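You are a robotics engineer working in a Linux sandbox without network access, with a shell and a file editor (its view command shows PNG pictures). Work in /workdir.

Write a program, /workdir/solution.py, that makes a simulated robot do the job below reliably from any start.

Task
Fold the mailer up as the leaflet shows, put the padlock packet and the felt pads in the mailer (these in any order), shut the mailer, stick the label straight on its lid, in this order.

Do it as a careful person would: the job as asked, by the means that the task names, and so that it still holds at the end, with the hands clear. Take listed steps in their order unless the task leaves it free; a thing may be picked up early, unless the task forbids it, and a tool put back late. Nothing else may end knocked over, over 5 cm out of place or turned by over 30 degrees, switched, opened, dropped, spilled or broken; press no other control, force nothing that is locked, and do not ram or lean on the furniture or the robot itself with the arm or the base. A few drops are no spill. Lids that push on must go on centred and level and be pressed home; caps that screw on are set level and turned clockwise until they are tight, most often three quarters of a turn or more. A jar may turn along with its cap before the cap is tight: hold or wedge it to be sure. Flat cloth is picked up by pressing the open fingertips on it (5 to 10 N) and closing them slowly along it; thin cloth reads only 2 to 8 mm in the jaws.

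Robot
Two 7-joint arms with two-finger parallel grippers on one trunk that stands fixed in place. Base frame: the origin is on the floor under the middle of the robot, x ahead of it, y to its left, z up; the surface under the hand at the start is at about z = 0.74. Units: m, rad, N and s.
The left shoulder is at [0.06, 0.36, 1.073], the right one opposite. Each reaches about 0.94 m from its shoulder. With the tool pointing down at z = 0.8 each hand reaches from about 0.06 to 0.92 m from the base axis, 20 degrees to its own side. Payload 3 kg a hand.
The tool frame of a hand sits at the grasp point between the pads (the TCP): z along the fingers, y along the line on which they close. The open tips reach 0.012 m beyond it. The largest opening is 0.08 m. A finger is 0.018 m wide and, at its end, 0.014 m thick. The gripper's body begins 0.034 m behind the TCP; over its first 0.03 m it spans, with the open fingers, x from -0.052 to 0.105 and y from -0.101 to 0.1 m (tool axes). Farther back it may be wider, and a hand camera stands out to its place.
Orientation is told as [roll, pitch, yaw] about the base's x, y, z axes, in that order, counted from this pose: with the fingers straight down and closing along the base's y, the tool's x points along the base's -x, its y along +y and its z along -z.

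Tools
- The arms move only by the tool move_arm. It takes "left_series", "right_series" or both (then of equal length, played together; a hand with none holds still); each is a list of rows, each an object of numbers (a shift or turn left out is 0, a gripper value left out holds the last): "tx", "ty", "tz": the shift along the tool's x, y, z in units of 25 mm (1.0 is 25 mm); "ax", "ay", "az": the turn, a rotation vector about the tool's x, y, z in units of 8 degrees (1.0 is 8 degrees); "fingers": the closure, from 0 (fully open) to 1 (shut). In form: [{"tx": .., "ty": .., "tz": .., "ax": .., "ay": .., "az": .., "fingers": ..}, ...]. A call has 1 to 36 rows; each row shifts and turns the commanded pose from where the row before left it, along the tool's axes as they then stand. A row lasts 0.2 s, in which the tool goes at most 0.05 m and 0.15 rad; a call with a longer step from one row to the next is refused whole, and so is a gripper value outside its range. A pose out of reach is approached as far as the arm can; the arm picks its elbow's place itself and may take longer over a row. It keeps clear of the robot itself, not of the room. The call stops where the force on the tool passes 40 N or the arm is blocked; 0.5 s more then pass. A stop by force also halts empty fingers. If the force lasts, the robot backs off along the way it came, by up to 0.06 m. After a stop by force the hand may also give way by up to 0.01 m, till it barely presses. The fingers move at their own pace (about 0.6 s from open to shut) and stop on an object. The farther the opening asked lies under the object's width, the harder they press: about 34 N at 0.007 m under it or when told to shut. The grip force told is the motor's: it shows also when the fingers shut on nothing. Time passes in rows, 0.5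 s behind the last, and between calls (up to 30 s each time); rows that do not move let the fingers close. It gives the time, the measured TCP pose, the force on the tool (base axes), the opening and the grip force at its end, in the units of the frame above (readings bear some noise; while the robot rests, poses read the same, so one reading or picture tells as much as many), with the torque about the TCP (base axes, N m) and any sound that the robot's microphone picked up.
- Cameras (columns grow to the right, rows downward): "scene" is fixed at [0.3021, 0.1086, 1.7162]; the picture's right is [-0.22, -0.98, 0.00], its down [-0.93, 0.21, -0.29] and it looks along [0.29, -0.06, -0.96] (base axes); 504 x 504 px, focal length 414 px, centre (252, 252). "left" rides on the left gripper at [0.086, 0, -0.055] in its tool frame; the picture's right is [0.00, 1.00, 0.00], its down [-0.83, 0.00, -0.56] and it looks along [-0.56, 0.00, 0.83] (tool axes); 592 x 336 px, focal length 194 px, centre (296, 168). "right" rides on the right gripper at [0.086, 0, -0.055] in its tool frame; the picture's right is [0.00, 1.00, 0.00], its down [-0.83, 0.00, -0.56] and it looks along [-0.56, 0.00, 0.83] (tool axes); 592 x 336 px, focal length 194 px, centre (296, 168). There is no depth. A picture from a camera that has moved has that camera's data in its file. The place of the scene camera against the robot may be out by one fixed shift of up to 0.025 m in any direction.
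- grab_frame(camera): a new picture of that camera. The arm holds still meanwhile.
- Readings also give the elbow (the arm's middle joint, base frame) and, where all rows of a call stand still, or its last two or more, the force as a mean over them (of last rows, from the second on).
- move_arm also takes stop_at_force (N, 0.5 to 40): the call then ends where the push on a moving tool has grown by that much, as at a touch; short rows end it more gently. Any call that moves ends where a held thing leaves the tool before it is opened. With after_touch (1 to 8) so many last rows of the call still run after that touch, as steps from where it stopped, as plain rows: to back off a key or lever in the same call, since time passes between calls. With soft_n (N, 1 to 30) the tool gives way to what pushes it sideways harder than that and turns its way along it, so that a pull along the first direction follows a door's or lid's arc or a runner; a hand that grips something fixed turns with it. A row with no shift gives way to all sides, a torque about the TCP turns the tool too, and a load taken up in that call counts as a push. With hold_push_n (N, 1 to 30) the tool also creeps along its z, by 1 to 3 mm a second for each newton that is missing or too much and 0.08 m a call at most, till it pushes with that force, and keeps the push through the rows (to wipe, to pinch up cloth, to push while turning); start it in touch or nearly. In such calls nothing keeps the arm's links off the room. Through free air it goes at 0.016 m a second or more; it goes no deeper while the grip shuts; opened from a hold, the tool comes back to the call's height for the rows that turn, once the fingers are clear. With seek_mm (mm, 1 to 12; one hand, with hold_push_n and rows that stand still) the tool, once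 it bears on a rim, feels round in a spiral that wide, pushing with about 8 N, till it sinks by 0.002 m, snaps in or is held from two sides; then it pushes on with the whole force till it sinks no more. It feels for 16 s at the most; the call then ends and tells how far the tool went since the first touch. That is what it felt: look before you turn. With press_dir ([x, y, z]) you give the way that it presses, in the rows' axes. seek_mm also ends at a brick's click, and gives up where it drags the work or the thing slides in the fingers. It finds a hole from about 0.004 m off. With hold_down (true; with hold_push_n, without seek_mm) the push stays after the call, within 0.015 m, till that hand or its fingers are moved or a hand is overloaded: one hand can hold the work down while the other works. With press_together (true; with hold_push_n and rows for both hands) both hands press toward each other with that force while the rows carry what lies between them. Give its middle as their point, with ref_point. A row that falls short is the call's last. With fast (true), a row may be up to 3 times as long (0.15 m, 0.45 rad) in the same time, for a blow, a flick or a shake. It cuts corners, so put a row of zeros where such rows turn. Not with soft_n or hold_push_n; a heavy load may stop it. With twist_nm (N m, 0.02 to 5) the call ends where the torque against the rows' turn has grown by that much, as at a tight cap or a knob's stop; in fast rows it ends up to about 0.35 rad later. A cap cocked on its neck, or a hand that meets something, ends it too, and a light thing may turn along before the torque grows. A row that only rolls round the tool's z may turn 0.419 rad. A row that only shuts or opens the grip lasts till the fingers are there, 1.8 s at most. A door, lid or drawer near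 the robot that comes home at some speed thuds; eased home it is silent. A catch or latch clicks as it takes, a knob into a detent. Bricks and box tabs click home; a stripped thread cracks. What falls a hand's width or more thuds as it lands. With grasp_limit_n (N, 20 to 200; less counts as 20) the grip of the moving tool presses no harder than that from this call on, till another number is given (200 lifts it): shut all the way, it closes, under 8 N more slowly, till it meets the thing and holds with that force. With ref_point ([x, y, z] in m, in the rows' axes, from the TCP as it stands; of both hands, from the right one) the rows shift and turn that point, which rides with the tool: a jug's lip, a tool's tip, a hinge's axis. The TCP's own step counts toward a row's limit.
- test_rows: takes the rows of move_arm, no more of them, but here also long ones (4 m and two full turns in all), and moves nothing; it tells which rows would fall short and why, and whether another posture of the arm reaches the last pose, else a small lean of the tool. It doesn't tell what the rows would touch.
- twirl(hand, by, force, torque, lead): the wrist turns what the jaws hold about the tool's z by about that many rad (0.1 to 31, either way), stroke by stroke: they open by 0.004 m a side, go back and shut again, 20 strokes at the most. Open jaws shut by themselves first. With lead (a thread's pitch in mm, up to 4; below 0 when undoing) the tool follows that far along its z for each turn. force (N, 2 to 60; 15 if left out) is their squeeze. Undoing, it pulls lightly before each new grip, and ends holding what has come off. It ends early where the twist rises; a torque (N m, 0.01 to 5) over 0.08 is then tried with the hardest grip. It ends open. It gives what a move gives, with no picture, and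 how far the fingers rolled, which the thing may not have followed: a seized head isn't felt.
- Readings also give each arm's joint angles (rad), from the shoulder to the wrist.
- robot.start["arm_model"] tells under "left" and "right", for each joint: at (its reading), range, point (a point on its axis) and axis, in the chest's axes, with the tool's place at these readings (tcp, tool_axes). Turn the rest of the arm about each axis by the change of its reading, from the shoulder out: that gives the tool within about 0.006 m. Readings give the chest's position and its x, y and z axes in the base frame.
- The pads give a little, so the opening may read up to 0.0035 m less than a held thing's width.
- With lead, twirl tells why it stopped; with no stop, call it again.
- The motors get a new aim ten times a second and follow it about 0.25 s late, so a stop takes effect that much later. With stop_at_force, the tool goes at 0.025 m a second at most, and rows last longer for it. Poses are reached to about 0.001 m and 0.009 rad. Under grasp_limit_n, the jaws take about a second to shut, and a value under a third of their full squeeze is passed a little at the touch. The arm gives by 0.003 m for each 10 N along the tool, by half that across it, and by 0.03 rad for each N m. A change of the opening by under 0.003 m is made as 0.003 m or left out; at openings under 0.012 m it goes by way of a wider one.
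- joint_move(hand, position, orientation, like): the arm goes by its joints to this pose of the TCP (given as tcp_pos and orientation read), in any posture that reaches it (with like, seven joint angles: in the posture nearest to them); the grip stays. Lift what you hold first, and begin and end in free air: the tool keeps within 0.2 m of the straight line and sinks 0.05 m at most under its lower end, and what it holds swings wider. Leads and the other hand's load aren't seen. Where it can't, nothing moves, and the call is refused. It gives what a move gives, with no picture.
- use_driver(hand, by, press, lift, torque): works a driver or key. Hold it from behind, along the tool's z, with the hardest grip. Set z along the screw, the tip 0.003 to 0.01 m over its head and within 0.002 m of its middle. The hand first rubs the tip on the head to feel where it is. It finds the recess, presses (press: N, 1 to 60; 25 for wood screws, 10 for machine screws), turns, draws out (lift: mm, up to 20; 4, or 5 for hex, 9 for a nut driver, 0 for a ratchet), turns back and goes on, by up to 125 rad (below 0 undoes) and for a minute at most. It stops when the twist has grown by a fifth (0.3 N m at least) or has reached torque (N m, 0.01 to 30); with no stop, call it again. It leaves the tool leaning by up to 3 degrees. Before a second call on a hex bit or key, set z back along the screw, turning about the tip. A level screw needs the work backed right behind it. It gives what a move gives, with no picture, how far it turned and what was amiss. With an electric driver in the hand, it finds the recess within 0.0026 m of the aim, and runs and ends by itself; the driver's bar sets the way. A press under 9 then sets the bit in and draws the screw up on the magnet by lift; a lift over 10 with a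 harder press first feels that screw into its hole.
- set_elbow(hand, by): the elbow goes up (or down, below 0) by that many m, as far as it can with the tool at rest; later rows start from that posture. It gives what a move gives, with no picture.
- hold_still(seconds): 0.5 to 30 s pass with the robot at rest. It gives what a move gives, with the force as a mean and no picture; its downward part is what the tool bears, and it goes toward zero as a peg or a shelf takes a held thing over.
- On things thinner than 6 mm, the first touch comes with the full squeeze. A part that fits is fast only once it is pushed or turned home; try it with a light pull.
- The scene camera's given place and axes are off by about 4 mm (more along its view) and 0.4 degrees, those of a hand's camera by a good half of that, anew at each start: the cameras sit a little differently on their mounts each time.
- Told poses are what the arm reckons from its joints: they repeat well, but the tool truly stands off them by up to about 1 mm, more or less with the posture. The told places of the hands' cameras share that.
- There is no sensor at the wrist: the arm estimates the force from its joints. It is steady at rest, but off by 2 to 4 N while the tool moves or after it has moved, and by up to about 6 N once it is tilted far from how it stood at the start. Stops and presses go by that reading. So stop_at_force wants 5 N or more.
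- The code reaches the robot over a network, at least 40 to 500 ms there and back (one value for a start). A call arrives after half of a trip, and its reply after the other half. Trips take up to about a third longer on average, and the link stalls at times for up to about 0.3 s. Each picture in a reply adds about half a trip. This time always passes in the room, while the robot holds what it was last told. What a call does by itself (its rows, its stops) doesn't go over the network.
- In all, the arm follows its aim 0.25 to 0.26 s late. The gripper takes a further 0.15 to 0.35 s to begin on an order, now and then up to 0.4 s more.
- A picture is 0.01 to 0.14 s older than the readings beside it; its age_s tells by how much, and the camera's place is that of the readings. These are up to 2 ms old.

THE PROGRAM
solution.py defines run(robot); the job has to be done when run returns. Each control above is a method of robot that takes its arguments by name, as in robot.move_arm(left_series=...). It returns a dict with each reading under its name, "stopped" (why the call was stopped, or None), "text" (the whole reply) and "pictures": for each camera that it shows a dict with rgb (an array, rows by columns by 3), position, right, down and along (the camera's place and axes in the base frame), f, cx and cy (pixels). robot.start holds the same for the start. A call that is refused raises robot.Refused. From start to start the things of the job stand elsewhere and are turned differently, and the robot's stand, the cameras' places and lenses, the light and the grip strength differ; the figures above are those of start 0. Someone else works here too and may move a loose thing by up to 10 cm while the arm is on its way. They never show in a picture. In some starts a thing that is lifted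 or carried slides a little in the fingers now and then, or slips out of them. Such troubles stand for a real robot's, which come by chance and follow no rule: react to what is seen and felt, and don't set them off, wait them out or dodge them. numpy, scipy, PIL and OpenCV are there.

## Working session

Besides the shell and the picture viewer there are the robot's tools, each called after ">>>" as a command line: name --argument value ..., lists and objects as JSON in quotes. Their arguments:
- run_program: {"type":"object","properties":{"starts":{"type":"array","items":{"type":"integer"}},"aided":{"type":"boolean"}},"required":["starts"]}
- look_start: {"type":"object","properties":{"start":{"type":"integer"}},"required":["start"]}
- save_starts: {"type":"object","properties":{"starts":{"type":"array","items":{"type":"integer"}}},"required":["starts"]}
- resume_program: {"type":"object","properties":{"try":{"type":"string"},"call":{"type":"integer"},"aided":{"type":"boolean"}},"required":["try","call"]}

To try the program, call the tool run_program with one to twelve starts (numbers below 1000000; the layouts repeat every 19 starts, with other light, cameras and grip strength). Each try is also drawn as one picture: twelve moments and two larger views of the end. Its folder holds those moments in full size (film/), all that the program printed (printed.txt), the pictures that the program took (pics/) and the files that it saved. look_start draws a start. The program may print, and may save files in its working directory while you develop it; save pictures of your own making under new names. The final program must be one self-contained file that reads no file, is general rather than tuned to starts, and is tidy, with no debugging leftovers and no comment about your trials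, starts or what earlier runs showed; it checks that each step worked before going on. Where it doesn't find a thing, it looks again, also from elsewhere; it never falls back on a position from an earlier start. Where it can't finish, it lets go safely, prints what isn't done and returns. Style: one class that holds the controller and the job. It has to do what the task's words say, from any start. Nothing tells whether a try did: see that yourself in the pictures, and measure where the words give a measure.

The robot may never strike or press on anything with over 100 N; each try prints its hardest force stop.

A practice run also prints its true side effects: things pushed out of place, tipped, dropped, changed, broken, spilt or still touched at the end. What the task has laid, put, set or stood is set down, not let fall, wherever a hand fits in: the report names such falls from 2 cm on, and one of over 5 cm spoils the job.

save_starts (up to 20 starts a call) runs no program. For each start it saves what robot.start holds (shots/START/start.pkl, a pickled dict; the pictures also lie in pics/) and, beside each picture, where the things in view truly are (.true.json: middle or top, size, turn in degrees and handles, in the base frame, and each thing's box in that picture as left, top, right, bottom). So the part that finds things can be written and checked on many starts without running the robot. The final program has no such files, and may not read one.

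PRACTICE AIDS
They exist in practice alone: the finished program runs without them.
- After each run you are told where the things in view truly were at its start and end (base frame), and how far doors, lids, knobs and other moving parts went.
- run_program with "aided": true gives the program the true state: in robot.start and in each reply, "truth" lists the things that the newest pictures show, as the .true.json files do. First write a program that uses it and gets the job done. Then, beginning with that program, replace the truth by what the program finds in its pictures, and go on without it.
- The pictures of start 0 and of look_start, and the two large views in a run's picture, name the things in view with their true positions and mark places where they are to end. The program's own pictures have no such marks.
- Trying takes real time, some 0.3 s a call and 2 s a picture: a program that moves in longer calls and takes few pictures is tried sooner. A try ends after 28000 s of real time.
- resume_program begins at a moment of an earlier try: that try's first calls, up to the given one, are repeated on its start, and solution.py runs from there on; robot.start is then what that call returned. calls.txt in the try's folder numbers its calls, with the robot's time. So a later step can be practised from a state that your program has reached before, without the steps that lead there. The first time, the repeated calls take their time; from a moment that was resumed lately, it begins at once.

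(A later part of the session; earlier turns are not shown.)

```bash
cd /workdir && ls && wc -l job.py && sed -n 1,330p job.py
```

```text
__pycache__
chk
dev.py
ev.py
fake.py
fl.py
full_driver.py
job.py
job_old1.py
job_old10.py
job_old2.py
job_old3.py
job_old4.py
job_old5.py
job_old6.py
job_old7.py
job_old8.py
job_old9.py
jq.py
kin.py
lay.py
lays.py
lg
lib.py
logs
mont.py
ortho.py
ov.py
pics
posture.py
replay.py
runs
sheet.py
shots
show
solution.py
start0
sw.py
t1.py
t10.py
t11.py
t12.py
t13.py
t14.py
t15.py
t16.py
t17.py
t18.py
t19.py
t2.py
t20.py
t21.py
t22.py
t23.py
t24.py
t25.py
t3.py
t4.py
t5.py
t6.py
t7.py
t8.py
t9.py
test_near.py
v
va.py
1273 job.py
"""Fold a roll-end mailer, pack it, shut it and label it.

Lengths are in mm and angles in degrees, in the bench frame: u to the robot's right, v away from it,
w up from the table. A place is (u, v, yaw). A hand's pose is (u, v, w, azimuth, pitch, roll): the
azimuth is where its camera sits, a positive pitch leans the hand toward the camera.
Moves are written for the right hand; side -1 mirrors them for the left.
"""
import re

import cv2
import numpy as np
from scipy.ndimage import map_coordinates
from scipy.optimize import least_squares, minimize
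from scipy.spatial.transform import Rotation

LEFT, RIGHT = -1, 1
HAND = {LEFT: 'left', RIGHT: 'right'}
TO_BENCH = np.array([[0., -1, 0], [1, 0, 0], [0, 0, 1]])
TABLE = np.array([0, 0, 0.74])
TIP = 12.4
FINGER_PARTS = ([(-1, 13), (14, 13), (16, -7), (-1, -7)], [(6, 0), (17, 0), (28, -22), (28, -34), (11, -34)],
                [(-40, -33), (99, -33), (99, -50), (-40, -50)])
SAFE = 280.
BOARD, LID, LABEL = 14., 66., 20.
OPEN, SHUT = 80., 0.
ELBOW_UP = (0., 0., 0.3, 2.4, 0.1, 0.9, 0.2)
ELBOW_IN = (-0.5, -0.8, 1.1, 2.7, 0.85, 1., -0.1)
ELBOW_OUT = (-1.3, 0.9, 1.85, 2.6, -1., 1.2, 1.3)
WRIST_OVER = (-1.3, 1., 1.1, 2.5, -2.3, 0.4, 1.5)
SIZES = {'padlock packet': (48, 75, 22), 'felt pads': (45, 80, 18), 'label': (60, 85, 0)}
LEAST_CONTRAST = {'padlock packet': 0.04, 'felt pads': 0.1, 'label': 0.28}
PACKETS = {'padlock packet': 33, 'felt pads': -35}


def cos(a):
    return np.cos(np.radians(a))


def sin(a):
    return np.sin(np.radians(a))


def turn(axis, angle):
    return cv2.Rodrigues(np.radians(angle) * np.asarray(axis, float))[0]


def axes(pose):
    """The tool's axes, as columns."""
    return Rotation.from_euler('ZYX', pose[3:6], degrees=True).as_matrix() * [1, -1, -1]


def pose_at(point, azimuth, pitch=0., roll=0., spot=(0, 0, 0)):
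    """The pose that brings a spot of the tool to a point."""
    pose = np.array([*point, azimuth, pitch, roll], float)
    pose[:3] -= axes(pose) @ spot
    return pose


def shifted(pose, u=0., v=0., w=0.):
    return pose + np.array([u, v, w, 0, 0, 0])


def swung(pose, point, axis, angle):
    """A pose turned about an axis through a point."""
    spin = turn(axis, angle)
    angles = Rotation.from_matrix(spin @ axes(pose) * [1, -1, -1]).as_euler('ZYX', degrees=True)
    angles[0] += 360 * np.round((pose[3] - angles[0]) / 360)
    return np.r_[point + spin @ (pose[:3] - point), angles]


def placed(pose, place, side=RIGHT):
    """A pose given in a place's frame (mirrored for the left side), in the bench frame."""
    u, v, w, azimuth, pitch, roll = pose
    if side == LEFT:
        u, azimuth, roll = -u, -180 - azimuth, -roll
    c, s = cos(place[2]), sin(place[2])
    return np.array([place[0] + c * u - s * v, place[1] + s * u + c * v, w, azimuth + place[2], pitch, roll])


def blank_panels():
    """name: (parent, point on the crease, crease axis, outline) of the flat blank."""
    def both(half):
        return half + [(-u, v) for u, v in half[::-1]]

    panels = {
        'base': (None, (0, 59), (-1, 0), both([(98.3, -59), (98.3, 59)])),
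        'front wall': ('base', (0, -59), (-1, 0), both([(95, -121.7), (95, -59)])),
        'back wall': ('base', (0, 59), (1, 0), both([(95, 59), (95, 121.9)])),
        'lid': ('back wall', (0, 121.9), (1, 0), both([(87.2, 121.9), (87.2, 236.6)])),
        'tuck flap': ('lid', (0, 236.6), (1, 0),
                      both([(82.5, 236.6), (82.5, 271.5), (79.5, 282.5), (71.5, 290.5), (60.5, 293.5)])),
    }
    ear = [(95, 62.5), (145, 63), (149, 66.5), (149, 104), (124, 118.5), (95, 120)]
    wing = [(87.2, 124), (103, 129), (117, 139), (131, 156), (141, 175), (141, 212), (87.2, 230)]
    for side, name in HAND.items():
        for part, parent, outline in (
                ('front ear', 'front wall', [(u, -v) for u, v in ear]),
                ('back ear', 'back wall', ear),
                ('lid wing', 'lid', wing),
                ('outer wall', 'base', [(98.3, -60.5), (161.2, -60.5), (161.2, 60.5), (98.3, 60.5)]),
                ('wall top', name + ' outer wall', [(161.2, -56.5), (168.1, -56.5), (168.1, 56.5), (161.2, 56.5)]),
                ('inner wall', name + ' wall top', [(168.1, -56.5), (229, -53), (229, 53), (168.1, 56.5)])):
            panels[f'{name} {part}'] = (parent, (side * outline[0][0], 0), (0, -side),
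                                        [(side * u, v) for u, v in outline])
    return panels


PANELS = blank_panels()
SLABS = {name: np.array([(*corner, w) for corner in panel[3] for w in (0, 3)]) for name, panel in PANELS.items()}
RIMS = {name: np.array([(*point, w) for a, b in zip(panel[3], np.roll(panel[3], 1, axis=0)) for w in (0, 3)
                        for point in np.linspace(a, b, int(np.linalg.norm(a - b) / 5) + 1, endpoint=False)])
        for name, panel in PANELS.items()}
HOLD = pose_at((64, -59, 53), 0, 20)
ABOVE_CORNER = pose_at((210, 80, 230), 45, -15)
ASIDE = pose_at((230, 20, 240), 0)


def panel_frames(place, folds):
    """name: (rotation, shift) that carry the flat blank's points to the bench frame."""
    frames, table = {}, (turn((0, 0, 1), place[2]), np.array([place[0], place[1], 0.]))
    for name, (parent, point, axis, _) in PANELS.items():
        outer, shift = frames.get(parent, table)
        fold, point = turn((*axis, 0), folds.get(name, 0.)), np.array([*point, 1.5])
        frames[name] = outer @ fold, shift + outer @ (point - fold @ point)
    return frames


def relative_pose(pose, place):
    c, s = cos(place[2]), sin(place[2])
    u, v = pose[:2] - place[:2]
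    return np.array([c * u + s * v, c * v - s * u, pose[2], pose[3] - place[2], *pose[4:]])


# ---- pictures

def bench(point):
    return TO_BENCH @ (np.asarray(point) - TABLE) * 1000


def project(picture, points):
    """Column and row of bench points."""
    local = (points - bench(picture['position'])) @ TO_BENCH @ np.c_[picture['right'], picture['down'], picture['along']]
    return picture['f'] * local[..., :2] / np.maximum(local[..., 2:], 10) + (picture['cx'] - 0.5, picture['cy'] - 0.5)


def on_level(picture, height):
    """The (u, v) that each pixel sees at a height."""
    rows, columns = np.indices(picture['rgb'].shape[:2]) + 0.5
    rays = np.dstack([(columns - picture['cx']) / picture['f'], (rows - picture['cy']) / picture['f'], np.ones(rows.shape)])
    rays = rays @ np.array([picture['right'], picture['down'], picture['along']]) @ TO_BENCH.T
    eye = bench(picture['position'])
    return eye[:2] + rays[..., :2] * (height - eye[2]) / np.minimum(rays[..., 2:], -1e-3)


def tints(picture):
    """Per pixel: red over blue and green over both, as logarithms counted from the grey table, and brightness."""
    red, green, blue = np.log(np.moveaxis(picture['rgb'], 2, 0).astype(np.float32) + 4)
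    warm = cv2.GaussianBlur(red - blue, (0, 0), 0.7)
    counts, levels = np.histogram(warm, np.arange(-0.3, 0.43, 0.02))
    grey = abs(warm - levels[np.convolve(counts, (1, 2, 3, 2, 1), 'same').argmax()]) < 0.06
    layers = warm, cv2.GaussianBlur(green - (red + blue) / 2, (0, 0), 0.7), green
    return [layer - np.median(layer[grey]) for layer in layers]


def top_view(layer, picture, height, us, vs):
    """A layer of a picture on a level grid, rows along v; nan where the picture does not reach."""
    grid = project(picture, np.dstack(np.broadcast_arrays(us, vs[:, None], height))).astype(np.float32)
    return cv2.remap(layer.astype(np.float32), grid, None, cv2.INTER_LINEAR, borderValue=np.nan)


def fixture(picture, side, height, edge):
    """The outline of the order board (left) or the label feeder (right), or None."""
    warm, green, light = tints(picture)
    contrast = abs(light - (cv2.medianBlur(np.uint8(np.clip(128 + 60 * light, 0, 255)), 91) - 128.) / 60)
    solid = np.uint8(((contrast > 0.3) & (warm < 0.22)) | (warm < -0.4) | ((warm > 1.2) & (green > 0)))
    solid = cv2.morphologyEx(cv2.morphologyEx(solid, cv2.MORPH_OPEN, np.ones((3, 3))), cv2.MORPH_CLOSE, np.ones((9, 9)))
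    us, vs = side * np.arange(100, 560, 3.), np.arange(edge + 30, 780, 3.)
    footprint = np.uint8(np.all([top_view(solid, picture, level, us, vs) > 0.5 for level in (0, height)], axis=0))
    outlines = [np.float32([us[blob[:, 0, 0]], vs[blob[:, 0, 1]]]).T.copy()
                for blob in cv2.findContours(footprint, cv2.RETR_EXTERNAL, cv2.CHAIN_APPROX_NONE)[0]]
    return max((outline for outline in outlines if cv2.contourArea(outline) > 6000), default=None,
               key=lambda outline: cv2.contourArea(outline) / np.linalg.norm(outline.mean(axis=0)) ** 3)


def find_thing(picture, name, support, near, reach):
    """The place near a point where the outline of a packet or the label (long side along its v) stands out, or None."""
    warm, green, light = tints(picture)
    colour = np.clip({'padlock packet': np.minimum(warm - 0.6, green), 'felt pads': -warm - 0.08,
                      'label': light + 0.1 - np.maximum(warm - 0.2, 0)}[name], 0, 0.7)
    *size, height = SIZES[name]
    grid = np.arange(-reach - 60, reach + 60, 2.)
    seen = np.nan_to_num(np.minimum(*(top_view(colour, picture, level, near[0] + grid, near[1] + grid)
                                      for level in (support, support + height))))
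    corners = np.array([(1, 1), (-1, 1), (-1, -1), (1, -1)])
    square = np.linspace(corners, np.roll(corners, 1, axis=0), 24)[2:-2]
    bands = np.array([square * (np.divide(size, 2) + offset) / 2 for offset in (-4.5, -2, 2, 4.5)])

    def turned(yaw):
        return bands @ [[sin(yaw), cos(yaw)], [cos(yaw), -sin(yaw)]]

    def contrasts(guess):
        values = map_coordinates(seen, np.moveaxis(turned(guess[2]) + guess[:2], -1, 0), order=1)
        return (values[:2] - values[2:]).mean(axis=(0, 1))

    peaks = []
    for yaw in range(-90, 90, 6):
        stamp = np.zeros((61, 61), np.float32)
        np.add.at(stamp, tuple(np.moveaxis(np.int32(turned(yaw) + 30.5), -1, 0)), np.array([1, 1, -1, -1])[:, None, None])
        _, peak, _, (column, row) = cv2.minMaxLoc(cv2.matchTemplate(seen, stamp, cv2.TM_CCORR))
        peaks.append((peak, row + 30, column + 30, yaw))
    start = np.array(max(peaks)[1:], float)
    best = minimize(lambda guess: -np.sqrt(np.maximum(contrasts(guess), 0)).sum(), start, method='Nelder-Mead',
                    options={'initial_simplex': start + np.r_[[np.zeros(3)], np.diag([1, 1, 3])]}).x
    if np.sort(contrasts(best))[:3].mean() < LEAST_CONTRAST[name]:
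        return None
    return np.r_[near[:2] + grid[0] + 2 * best[1::-1], best[2]]


def share_in_mailer(picture, name, place):
    """How much of a packet's top is seen in the mailer, where colours are dull."""
    warm, green, _ = tints(picture)
    width, length, height = SIZES[name]
    mask = green > 0.1 if name == 'padlock packet' else warm < 0.2
    seen = top_view(mask, picture, 3 + height, place[0] + np.arange(-80, 80), place[1] + np.arange(-48, 48))
    return np.nansum(seen) / (width * length)


def room_beside(picture, name, place):
    """The free widths to the left and right of a packet's middle, up to the other packet."""
    other = next(packet for packet in PACKETS if packet != name)
    seen = find_thing(picture, other, BOARD, place, 110)
    if seen is None:
        return np.full(2, 60.)
    u, v = np.array([relative_pose(placed((u, v, 0, 0, 0, 0), seen), place)[:2]
                     for u in np.linspace(-0.5, 0.5, 9) * SIZES[other][0] for v in np.linspace(-0.5, 0.5, 21) * SIZES[other][1]]).T
    return np.array([np.min(abs(u[(abs(v) < 14) & (side * u > 0)]), initial=85) for side in HAND]) - SIZES[name][0] / 2


def table_edge(pictures):
    """The v where the grey top begins."""
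    levels = np.arange(150, 451, 2.)
    votes = np.zeros(len(levels))
    for picture in pictures:
        warm, _, light = tints(picture)
        top = top_view((abs(warm) < 0.17) & (light > -0.8), picture, 0, np.arange(-450, 451, 4.), levels)
        for k in range(1, 5):
            votes[k:-k] += np.nansum(top[2 * k:] - top[:-2 * k], axis=1)
    return levels[votes.argmax()]


def card_evidence(picture, edge, palest):
    """Per pixel: 1 for brown card, -1 for grey table, 0 for anything else, beyond the table and on the hand itself."""
    warm, green, light = tints(picture)
    # Shadows on the table look a little brown, and card that faces the daylight looks pale.
    brown = warm + 0.1 * np.clip(light, -0.5, 0)
    halfway = np.clip(cv2.dilate(cv2.blur(brown, (3, 3)), np.ones((7, 7))), palest, 0.46) / 2
    evidence = np.clip((brown / halfway - 1) / 0.65, -1, 1)
    evidence[(warm > 0.85) | (warm < -0.15) | (abs(green) > 0.13) | ((light < -0.7) & (evidence < 0))] = 0
    evidence[on_level(picture, 0)[..., 1] < edge + 6] = 0
    for side in HAND:
        for part in FINGER_PARTS:
            corners = [(x, side * (picture['gap'] / 2 + y), z) for x in (-11, 11) for y, z in part]
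            pixels = project(picture, corners @ axes(picture['hand']).T + picture['hand'][:3])
            cv2.fillConvexPoly(evidence, cv2.convexHull(np.int32(pixels)), 0)
    return evidence


def silhouette(picture, place, folds):
    mask = np.zeros(picture['rgb'].shape[:2], np.uint8)
    for name, (rotation, shift) in panel_frames(place, folds).items():
        corners = project(picture, SLABS[name] @ rotation.T + shift)
        cv2.fillConvexPoly(mask, cv2.convexHull(np.int32(corners * 16)), 1, shift=4)
    return mask


def remounted(picture, error):
    """The picture with its camera shifted and turned along its own axes."""
    frame = np.c_[picture['right'], picture['down'], picture['along']]
    return {**picture, 'position': picture['position'] + frame @ error[:3] / 1000,
            **dict(zip(('right', 'down', 'along'), (frame @ turn(error[3:], 1)).T))}


def covered(pictures, place, folds):
    """How much more card than table the mailer's silhouette covers."""
    return sum(cv2.sumElems(cv2.copyTo(picture['card'], silhouette(picture, place, folds)))[0] for picture in pictures)


def cover_card(pictures, place, folds, free=(), reach=0.):
    """The place and folds whose silhouette covers the card seen best, and the share of it that is card."""
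    def misfit(guess):
        return -covered(pictures, guess[:3], {**folds, **dict(zip(free, guess[3:]))})

    best = np.r_[place, [folds[name] for name in free]].astype(float)
    if reach:
        steps = np.arange(-reach, reach + 1, 50.)
        best = min((best + np.r_[u, v, yaw, np.zeros(len(free))] for u in steps for v in steps for yaw in (-24, 0, 24)), key=misfit)
    for size in (16., 6.):
        simplex = best + np.r_[[np.zeros(len(best))], size * np.diag([1, 1, 0.4] + [0.7] * len(free))]
        best = minimize(misfit, best, method='Nelder-Mead', options={'initial_simplex': simplex, 'xatol': 0.1 * size, 'fatol': 1e9}).x
    place, folds = best[:3], {**folds, **dict(zip(free, best[3:]))}
    inside = np.concatenate([picture['card'][silhouette(picture, place, folds) > 0] for picture in pictures])
    return place, folds, (inside > 0).sum() / max((inside != 0).sum(), 2000)


def trace_card(pictures, place, folds, free=(), trim=False):
    """Draw the mailer's outline onto the edges seen: its place, its folds and, if asked, each camera's mount error."""
    def unpack(guess):
        errors = guess[3 + len(free):].reshape(-1, 6) * (2.5, 2.5, 5, 0.25, 0.25, 0.25)
        return (place + guess[:3] * (20, 20, 5), {**folds, **{name: folds[name] + 10 * x for name, x in zip(free, guess[3:])}},
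                dict(zip(HAND, errors)))

    def outlines(guess):
        *shape, errors = unpack(guess)
        rims = np.concatenate([RIMS[name] @ rotation.T + shift for name, (rotation, shift) in panel_frames(*shape).items()])
        views = [remounted(picture, errors[picture['side']]) if trim else picture for picture in pictures]
        return [(view, project(view, rims).T[::-1]) for view in views]

    def misfit(guess):
        return np.concatenate([guess / 2] + [map_coordinates(seen, pixels[:, used], order=1, mode='nearest')
                                             for (_, pixels), (seen, used) in zip(outlines(guess), marks)])

    guess = np.zeros(3 + len(free) + 12 * trim)
    for blur in (5., 3., 2., 1.2):
        marks, near = [], np.ones((int(4 * blur) + 1,) * 2)
        for view, pixels in outlines(guess):
            card = view['card']
            border = ((cv2.erode(silhouette(view, *unpack(guess)[:2]), None) == 0) & (cv2.blur(abs(card), near.shape) > 0.45)
                      & (cv2.dilate(card, near) > 0.4) & (cv2.erode(card, near) < -0.7))
            marks.append((cv2.GaussianBlur(card, (0, 0), blur), map_coordinates(border, pixels, order=0)))
        guess = least_squares(misfit, guess, loss='cauchy', f_scale=0.4, max_nfev=12).x
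```

```bash
cd /workdir && sed -n 330,800p job.py
```

```text
        guess = least_squares(misfit, guess, loss='cauchy', f_scale=0.4, max_nfev=12).x
    return unpack(guess)


class Trouble(Exception):
    """A step did not work."""


class Packer:
    ROOM_FOR_LID = {LEFT: [(235, -140, 190)], RIGHT: [(230, -30, 30), (141, -60, 130)]}
    TO_FRONT = [pose_at((170, -20, 110), 15, -5), pose_at((120, -85, 70), 50, -12)]

    def __init__(self, robot):
        self.robot = robot
        self.reply = robot.start
        self.aim = {side: np.array([0, 0, 0, -90., 0, 0]) for side in HAND}
        for side in HAND:
            self.aim[side] = self.measured(side)
        self.told = dict(self.aim)
        self.posture = dict.fromkeys(HAND)
        self.box = None
        self.folds = {}
        self.loose = set()
        self.edge = 0.
        self.clicked = False
        self.views = []
        self.around = {}
        self.mount = {side: np.zeros(6) for side in HAND}

    # ---- motion

    def measured(self, side):
        name = HAND[side]
        tool = TO_BENCH @ Rotation.from_euler('xyz', self.reply[name + '_orientation']).as_matrix() * [-1, 1, -1]
        angles = Rotation.from_matrix(tool * [1, -1, -1]).as_euler('ZYX', degrees=True)
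        angles[0] += 360 * np.round((self.aim[side][3] - angles[0]) / 360)
        return np.r_[TO_BENCH @ (self.reply[name + '_tcp_pos'] - TABLE) * 1000, angles]

    def force(self, side):
        return TO_BENCH @ self.reply[HAND[side] + '_ft_force']

    def gap(self, side):
        return self.reply[HAND[side] + '_finger_gap'] * 1000

    def play(self, goals, step, options):
        """Send the rows to a list of goals {side: (pose, opening)}; tells how many goals were reached."""
        stations, now = [], dict(self.told)
        for index, goal in enumerate(goals):
            changes = {side: pose - now[side] for side, (pose, _) in goal.items()}
            count = int(np.ceil(max(max(np.linalg.norm(change[:3]) / step, np.linalg.norm(change[3:]) / 7.5, 1)
                                    for change in changes.values())))
            stations += [(index, {side: (now[side] + changes[side] * k / count, goal[side][1]) for side in goal})
                         for k in range(1, count + 1)]
            now = {side: pose for side, (pose, _) in goal.items()}
        for first in range(0, len(stations), 36):
            series = {HAND[side] + '_series': [] for side in now}
            for _, station in stations[first:first + 36]:
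                for side, (pose, opening) in station.items():
                    tool = axes(self.told[side])
                    shift = tool.T @ (pose - self.told[side])[:3] / 25
                    spin = Rotation.from_matrix(tool.T @ axes(pose)).as_rotvec(degrees=True) / 8
                    row = dict(zip(('tx', 'ty', 'tz', 'ax', 'ay', 'az'), map(float, (*shift, *spin))))
                    if opening is not None:
                        row['fingers'] = float(1 - opening / OPEN)
                    series[HAND[side] + '_series'].append(row)
                    self.told[side] = pose
            self.reply = self.robot.move_arm(**series, **options)
            self.clicked |= 'click' in self.reply['text']
            short = re.search(r'out of reach.*?row (\d+)', self.reply['text'])
            if short or self.reply['stopped']:
                for side in HAND if 'limit' in str(self.reply['stopped']) else now:
                    self.told[side] = self.measured(side)
                row = short or re.search(r'row (\d+)', self.reply['stopped'])
                index = stations[min(first + (int(row[1]) if row else 36), len(stations)) - 1][0]
                return index + bool(short)
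        return len(goals)

    def goals(self, paths, wait):
        """Paths {side: [pose or (pose, opening), ...]} as a list of goals; the hands' aims become their ends."""
        goals = [{} for _ in range(max(map(len, paths.values())) + round(wait / 0.2))]
        for side, path in paths.items():
            opening = None
            for index, goal in enumerate(goals):
                item = path[min(index, len(path) - 1)]
                goal[side] = self.aim[side], opening = item if isinstance(item, tuple) else (item, opening)
        return goals

    def follow(self, goals, step, tries):
        """Play goals, going on after a jolt with the other hand back at its aim; tells how many were reached."""
        done = 0
        for _ in range(tries):
            strayed = {side: (self.aim[side], None) for side in HAND
                       if side not in goals[0] and not np.allclose(self.told[side], self.aim[side])}
            if strayed:
                self.play([strayed], 5., {})
            done += self.play(goals[done:], step, {})
            if done == len(goals):
                break
        return done

    def move(self, paths, step=35., wait=0.):
        goals = self.goals(paths, wait)
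        if self.follow(goals, step, 5) < len(goals):
            raise Trouble('the arm is held up')

    def attempt(self, side, path, wait=0.):
        """Follow a path in the mailer's frame, and stay where the hand is if it is held up; tells whether it got through."""
        if self.follow(self.goals({side: self.on_box(side, path)}, wait), 35., 3) >= len(path):
            return True
        self.aim[side] = self.told[side]
        return False

    def push(self, side, path, wait=0.):
        """Follow a path in the mailer's frame; if the hand is held up, go back the way it came."""
        way = [self.aim[side]] + self.on_box(side, path)
        if self.attempt(side, path, wait):
            return True
        nearest = np.argmin([np.linalg.norm((pose - self.aim[side])[:3]) for pose in way])
        self.move({side: way[max(nearest - 1, 0)::-1]})
        return False

    def on_box(self, side, path):
        """A path written for the right hand in the mailer's frame, as that side's path in the bench frame."""
        return [(placed(item[0], self.box, side), item[1]) if isinstance(item, tuple) else placed(item, self.box, side)
                for item in path]

    def work(self, side, path, **options):
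        return self.move({side: self.on_box(side, path)}, **options)

    def both(self, path, **options):
        self.move({side: self.on_box(side, path) for side in HAND}, **options)

    def holds_card(self, side):
        return 1.2 < self.gap(side) < 5

    def press(self, side, point, azimuth, pitch, force=19., card=3., hover=40.):
        """Press both open fingertips on flat card at a point of the mailer."""
        touch = pose_at((*point, card - 1.2), azimuth, pitch, spot=(9 * np.sign(pitch), 0, TIP))
        self.work(side, [(shifted(touch, w=hover), OPEN), shifted(touch, w=5)])
        self.work(side, [shifted(touch, w=-0.3 * force)], step=3.)

    def feel(self, side, depth, step=2.):
        """Go down by a depth, or until something is touched."""
        self.play(self.goals({side: [shifted(self.aim[side], w=-depth)]}, 0.), step, {'stop_at_force': 8.})
        self.aim[side] = self.told[side] = np.r_[self.aim[side][:2], self.measured(side)[2], self.aim[side][3:]]

    def bear(self, side, force):
        """Go down in small steps until the hand presses with a force."""
        force += self.force(side)[2]
        for _ in range(7):
            missing = force - self.force(side)[2]
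            if missing < 2.5:
                return True
            self.move({side: [shifted(self.aim[side], w=-0.25 * min(missing, 16))]}, step=2.)
        return False

    def lift(self, side, height):
        pose = self.aim[side].copy()
        self.move({side: [shifted(pose, w=4), shifted(pose, w=9), shifted(pose, w=height - pose[2])]})

    def swing(self, side, pose, posture=ELBOW_OUT, place=None):
        """Rise above everything, go by the joints to a pose with the arm near a posture, and come down to it."""
        place = self.box if place is None else place
        like = [*posture[:6], posture[6] - np.radians(pose[3] + 90 + side * place[2])]
        pose = placed(np.array(pose, float), place, side)
        if posture == self.posture[side] and np.all(abs(pose - self.aim[side]) < (50, 50, 80, 20, 20, 20)):
            return self.move({side: [pose]})
        self.posture[side] = posture
        tool = TO_BENCH.T @ axes(pose) * [-1, 1, -1]
        for height in (SAFE, SAFE + 50, SAFE + 100):
            if self.aim[side][2] < height - 20:
                self.move({side: [shifted(self.aim[side], w=height - self.aim[side][2])]}, step=45.)
            above = shifted(pose, w=max(0, height - pose[2]))
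            try:
                self.reply = self.robot.joint_move(hand=HAND[side], position=list(TO_BENCH.T @ above[:3] / 1000 + TABLE),
                                                   orientation=list(Rotation.from_matrix(tool).as_euler('xyz')), like=like)
            except self.robot.Refused:
                continue
            self.aim[side] = self.told[side] = above
            break
        if not np.allclose(self.aim[side], pose):
            self.move({side: [above, pose]}, step=45.)

    def release(self, side, opening=50.):
        """Open the fingers and draw back along them."""
        pose = self.aim[side]
        self.move({side: [(pose, opening)] * 4 + [shifted(pose, *(-60 * axes(pose)[:, 2]))]})

    def drag(self, side, goal, gain=1.):
        """Slide the mailer, which the hand holds, to a place."""
        grip = relative_pose(self.aim[side], self.box)
        self.move({side: [placed(grip, self.box + (goal - self.box) * gain * k / 8) for k in range(1, 9)]}, step=6.)
        self.box = goal

    # ---- looking

    def picture(self, side):
        picture = remounted(self.robot.grab_frame(camera=HAND[side])['pictures'][HAND[side]], self.mount[side])
        picture.update(side=side, hand=self.measured(side), gap=self.gap(side))
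        return {**picture, 'card': card_evidence(picture, self.edge, 0.2 if self.folds else 0.46)}

    def survey(self):
        """Find the table's edge, the blank and what stands around it, and trim the cameras on the blank."""
        for attempt in range(4):
            for side in HAND:
                self.swing(side, (200, 470 + 30 * attempt, 440, -90, -15, 0), ELBOW_UP, (0, 0, 0))
            high = [self.picture(side) for side in HAND]
            self.edge = table_edge(high)
            for picture in high:
                picture['card'] = card_evidence(picture, self.edge, 0.46)
            self.around = {side: fixture(picture, side, height, self.edge) for side, picture, height in zip(HAND, high, (BOARD, 72))}
            place, _, share = cover_card(high, (0, self.edge + 150, 0), {}, reach=100)
            if share < 0.75 or any(outline is None for outline in self.around.values()):
                continue
            for side in HAND:
                self.swing(side, ABOVE_CORNER, place=place)
            near = [self.picture(side) for side in HAND]
            self.box = cover_card(near, place, {})[0]
            if np.all(abs(self.box - place) < (12, 12, 2)):
                break
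        else:
            raise Trouble('the blank, the order board or the label feeder is not found')
        self.box, _, self.mount = trace_card(high + near, self.box, {}, trim=True)
        self.edge = table_edge([remounted(picture, self.mount[picture['side']]) for picture in high])

    def look(self, *sides, held=False, unsure=()):
        """Find the mailer and its loose folds again; tells how far it is from where it was expected."""
        self.views = pictures = [self.picture(side) for side in sides]
        place, folds, share = cover_card(pictures, self.box, self.folds, unsure)
        if share < 0.7 and not held:
            place, folds, share = cover_card(pictures, self.box, self.folds, unsure, reach=100)
        place, folds, _ = trace_card(pictures, place, folds, sorted(self.loose))
        if held:
            place[1:] = self.box[1:]
        if len(sides) == 2:
            self.folds = folds
        moved = np.linalg.norm((place - self.box) * (1, 1, 2))
        self.box = place
        return moved

    def look_from_aside(self, unsure=()):
        for side in HAND:
            self.swing(side, ASIDE)
        return self.look(LEFT, RIGHT, unsure=unsure)

    def looks_more_like(self, folds):
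        """Whether the last pictures agree clearly better with other folds than with those noted."""
        return covered(self.views, self.box, {**self.folds, **folds}) > covered(self.views, self.box, self.folds) + 100

    def expect(self, folds, loose=True):
        """Note what folds should be by now; loose ones are measured at each look."""
        self.folds.update(folds)
        self.loose = self.loose | set(folds) if loose else self.loose - set(folds)

    def free_place(self, wish, rows, needs):
        """The place near a wish, at one of the given v, where the areas needed are clear of board and feeder.

        needs: {side: [(u as far as, v from, v to), ...]} in the mailer's frame.
        """
        def cost(place):
            clear = 25.
            for side, areas in needs.items():
                u, v = (self.around[side] - place).T
                for extent, front, back in areas:
                    clear = np.min(np.max([side * u - extent, front - v, v - back], axis=0), initial=clear)
            return np.linalg.norm(np.subtract(place, wish)) - 8 * clear
        return np.array([*min(((u, v) for u in range(-160, 251, 10) for v in rows), key=cost), 0.])

    # ---- walls

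    def slide_to_edge(self):
        """Push the blank by the corners behind its side walls until it lies square and its front wall overhangs."""
        flat = [(232, -60, 60), (150, -122, 122), (142, 122, 235)]
        goal = self.free_place((40, self.edge), [self.edge + 97], {LEFT: flat, RIGHT: flat + [(190, 60, 130)]})
        corner = pose_at((158.8, 68, 0.6), 40, -23, spot=(-9, 0, TIP))
        for _ in range(5):
            self.both([(ABOVE_CORNER, SHUT)])
            if self.look(LEFT, RIGHT) > 25:
                continue
            if np.all(abs(self.box - goal) < (15, 6, 2)):
                return
            self.both([shifted(corner, 8, 8, 110), shifted(corner, 8, 8, 8)])
            self.both([shifted(corner, 8, 8), corner], step=4.)
            self.move({side: [placed(corner, self.box + (goal - self.box) * k / 6, side) for k in range(1, 7)] for side in HAND},
                      step=8.)
            self.box = goal
            self.both([shifted(corner, 4, 4, 6), shifted(corner, 4, 4, 110)])
        raise Trouble('the blank does not come to the edge of the table')

    def crease_walls(self):
        """Bend the creases of front and back wall so far that a finger fits under the front wall and under the lid."""
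        self.move({LEFT: self.on_box(LEFT, [pose_at((220, 0, 230), 10)]), RIGHT: self.on_box(RIGHT, [pose_at((70, 50, 150), 90, 10)])})
        self.press(RIGHT, (42, 28), 90, 28)
        place = self.box
        if self.look(LEFT) < 8:
            self.box = (place + self.box) / 2
            self.work(LEFT, self.TO_FRONT)
            self.bend_front_crease()
            self.lift(RIGHT, 30)
            self.press(RIGHT, (45, 95), 90, 28, hover=6.)
            self.bend_back_crease()
            self.expect({'base': 27., 'front wall': 38., 'back wall': 27.})
            self.work(LEFT, [pose_at((80, -105, 170), 80, -15)])
        self.lift(RIGHT, 40)
        self.move({LEFT: self.on_box(LEFT, [pose_at((170, -20, 240), 30), ABOVE_CORNER]),
                   RIGHT: self.on_box(RIGHT, [pose_at((70, 130, 150), 90, 20), ABOVE_CORNER])})
        self.look(LEFT, RIGHT, unsure=[name for name in ('base', 'back wall') if name in self.folds])
        return self.folds.get('back wall', 0) > 17

    def fold_walls(self):
        for _ in range(3):
            self.slide_to_edge()
            if self.crease_walls():
                break
        else:
            raise Trouble('the walls do not come off the table')
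        for _ in range(3):
            self.swing(LEFT, (260, 60, 260, 0, -10, 0), ELBOW_UP)
            self.swing(RIGHT, (90, 0, SAFE, -90, 0, 0), ELBOW_IN)
            self.tip_onto_base()
            self.expect({'base': 0.}, loose=False)
            place = self.box
            if self.look(LEFT) < 10:
                self.box = (place + self.box) / 2
                self.fold_back_wall()
            self.lift(RIGHT, 30)
            self.work(RIGHT, [pose_at((20, -40, 120), -90, 10), pose_at((150, 0, SAFE), -90)])
            self.swing(RIGHT, (170, 70, SAFE, 90, 0, 0))
            self.swing(LEFT, (250, 20, SAFE, 10, 0, 0))
            self.look(LEFT, RIGHT, unsure=['back wall'])
            if self.folds['back wall'] > 66:
                break
        else:
            raise Trouble('the back wall does not stand')
        for _ in range(4):
            self.hold_outer_wall()
            self.work(LEFT, self.TO_FRONT)
            self.fold_front_wall()
            self.move({LEFT: self.on_box(LEFT, [pose_at((90, -90, 150), 60, -10), pose_at((180, -20, 220), 20), pose_at((250, 20, 250), 10)]),
                       RIGHT: self.on_box(RIGHT, [pose_at((180, 35, 130), 90), pose_at((170, 70, 260), 90)])})
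            self.look(LEFT, RIGHT)
            if self.folds['front wall'] > 85:
                return
        raise Trouble('the front wall does not stand')

    @staticmethod
    def on_wall(end, angle, radius, pitch):
        """Shut fingertips against the outside of the front (-1) or back (1) wall."""
        return pose_at((45, end * (59 + radius * cos(angle) + 1.5 * sin(angle)), 1.5 + radius * sin(angle) - 1.5 * cos(angle)),
                       90, end * pitch, spot=(-9 * end, 0, TIP))

    def bend_front_crease(self):
        def arc(angle):
            return self.on_wall(-1, angle, np.interp(angle, [-9, 10, 40], [57, 55, 50]), np.interp(angle, [-9, 30], [20, 30]))
        start = arc(-9)
        outside = self.on_wall(-1, -9, 70, 13)
        self.work(LEFT, [(shifted(outside, w=70), SHUT), outside, start]
                  + [arc(a) for a in range(-5, 81, 5)], wait=2.)
        self.work(LEFT, [arc(a) for a in range(70, 29, -10)] + [shifted(arc(30), v=-10)])

    def bend_back_crease(self):
        """With the back wall held down, raise the base by the front wall."""
        def arc(angle):
            radius = np.interp(angle, [8, 25], [160, 146])
            return pose_at((40, 59 - radius * cos(angle), 1.5 + radius * sin(angle)), 90,
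                           -np.interp(angle, [8, 40], [30, 42]), spot=(9, 0, TIP))
        self.work(LEFT, [arc(a) for a in range(8, 45, 4)])
        self.work(LEFT, [arc(a) for a in range(50, 81, 6)], wait=3.)
        self.work(LEFT, [arc(a) for a in range(74, 43, -10)] + [shifted(arc(44), v=-35)])

    def tip_onto_base(self):
        def arc(angle):
            return pose_at((10, 59 - 99 * cos(angle), 3 + 99 * sin(angle)), -90, np.interp(angle, [5, 30], [18, 0]), spot=(9, 0, TIP))
        self.work(RIGHT, [(shifted(arc(45), w=80), OPEN), arc(45)])
        self.work(RIGHT, [arc(a) for a in range(40, 4, -5)], step=6.)
        self.press(RIGHT, (10, -40), -90, 18, hover=6.)

    def fold_back_wall(self):
        """Lift the lid by the tuck flap's side, slide down behind it and press the back wall over."""
        def hook(angle, radius=205., u=72.):
            azimuth = np.interp(angle, [40, 90], [0, 90])
            out = 1.5 + 14 * sin(angle) * cos(azimuth)
            point = (u, 59 + radius * cos(angle) + out * sin(angle), 1.5 + radius * sin(angle) - out * cos(angle))
            pose = pose_at(point, azimuth, np.interp(angle, [40, 90], [28, 42]), spot=(-9, 0, TIP))
            return swung(pose, point, (0, 1, 0), np.interp(angle, [70, 90], [0, 12]) * (radius > 130))

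        def arc(angle):
            return self.on_wall(1, angle, 78, np.interp(angle, [90, 150], [45, 32]))
        first = self.folds['back wall'] + 0.7 * self.folds.get('lid', 0) - 11
        start = hook(first)
        self.work(LEFT, [(shifted(start, u=70, w=130), SHUT), shifted(start, u=45, w=10)])
        self.expect({'lid': self.folds.get('lid', 0.)})
        # The fingers cross the flap's crease at a slant, so that they do not catch on it.
        down = [(186, 78), (182, 70), (178, 62), (174, 54), (170, 46), (150, 50), (125, 50), (100, 48), (80, 45)]
        if self.push(LEFT, [hook(a) for a in np.linspace(first, 90, 15)] + [hook(90, *spot) for spot in down]
                     + [arc(a) for a in (*range(90, 126, 5), *range(127, 146))], wait=3.):
            self.work(LEFT, [arc(a) for a in range(140, 79, -10)] + [shifted(arc(80), v=70, w=10), shifted(arc(80), u=150, v=70, w=50)])
            self.expect({'back wall': 75., 'lid': -13., 'left back ear': -10., 'right back ear': -10.})
        else:
            self.expect({'back wall': 50.})
        self.work(LEFT, [pose_at((290, 170, SAFE), 45, 10)])

    def hold_outer_wall(self):
        hold = pose_at((163, 15, 1.8), 90, 15, spot=(9, 0, TIP))
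        self.work(RIGHT, [(shifted(hold, u=20, v=20, w=110), OPEN), shifted(hold, u=15, w=30), shifted(hold, w=6)])
        self.work(RIGHT, [shifted(hold, w=-6.5)], step=3.)

    def fold_front_wall(self):
        def arc(angle):
            return shifted(self.on_wall(-1, angle, np.interp(angle, [100, 140], [52, 57]), 30), u=-8)
        first = int(min(self.folds['front wall'] - 8, 70))
        self.work(LEFT, [(shifted(arc(first), v=-25, w=50), SHUT), shifted(arc(first), v=-25)])
        if self.push(LEFT, [arc(a) for a in (*range(first, 138, 4), *np.arange(139, 164, 0.5))], wait=3.):
            self.work(LEFT, [arc(a) for a in range(150, 69, -10)] + [shifted(arc(70), v=-15, w=40)])
            self.expect({'front wall': 90., 'left front ear': -20., 'right front ear': -20.})
        else:
            self.expect({'front wall': 70.})
        self.lift(RIGHT, 40)

    # ---- sides

    def pinch_front_wall(self, side):
        self.work(side, [(shifted(HOLD, u=25, w=60), 50), shifted(HOLD, u=12, w=30), HOLD, (HOLD, SHUT)], wait=1.)
        self.work(side, [shifted(HOLD, w=-1.5)])
        return self.holds_card(side)

    def take_front_wall(self, side):
        """Pinch the front wall, looking for it again as long as the fingers miss it."""
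        for _ in range(3):
            self.work(side, [pose_at((130, -50, 190), 0)])
            if self.pinch_front_wall(side):
                return self.expect({'front wall': 90.})
            self.release(side)
            self.look_from_aside()
        raise Trouble('the front wall cannot be gripped')

    def bring_clear(self, wish, needs):
        """Slide the mailer by its front wall to a free place; the left hand keeps hold of it."""
        rows = np.arange(max(wish[1] - 50, self.edge + 90), max(wish[1], self.edge + 130), 10)
        for _ in range(4):
            if not self.holds_card(LEFT):
                self.take_front_wall(LEFT)
            self.drag(LEFT, self.free_place(wish, rows, needs))
            if self.holds_card(LEFT):
                return
            self.release(LEFT)
            self.look_from_aside()
        raise Trouble('the mailer slips out of the fingers')

    def fold_left_side(self):
        for _ in range(3):
            self.bring_clear((50, 460), {LEFT: [(232, -60, 60)], RIGHT: [(232, -90, 60), (145, 60, 130)]})
            self.swing(RIGHT, (170, -40, 200, 0, 10, 0))
            self.pinch_front_wall(RIGHT)
            self.release(LEFT)
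            self.work(LEFT, [pose_at((220, -20, SAFE), 0, 0)])
            raised = self.raise_side(LEFT)
            self.release(RIGHT)
            self.both([ASIDE])
            if raised:
                break
            self.look(LEFT, RIGHT)
        else:
            raise Trouble('the left wall does not come up')
        for _ in range(3):
            self.take_flap(RIGHT)
            self.stand_lid(RIGHT, -12., 8.)
            if self.lock_side(LEFT):
                return self.bend_lid_back()
            self.release(RIGHT, OPEN)
            self.expect({'back wall': 75.})
```

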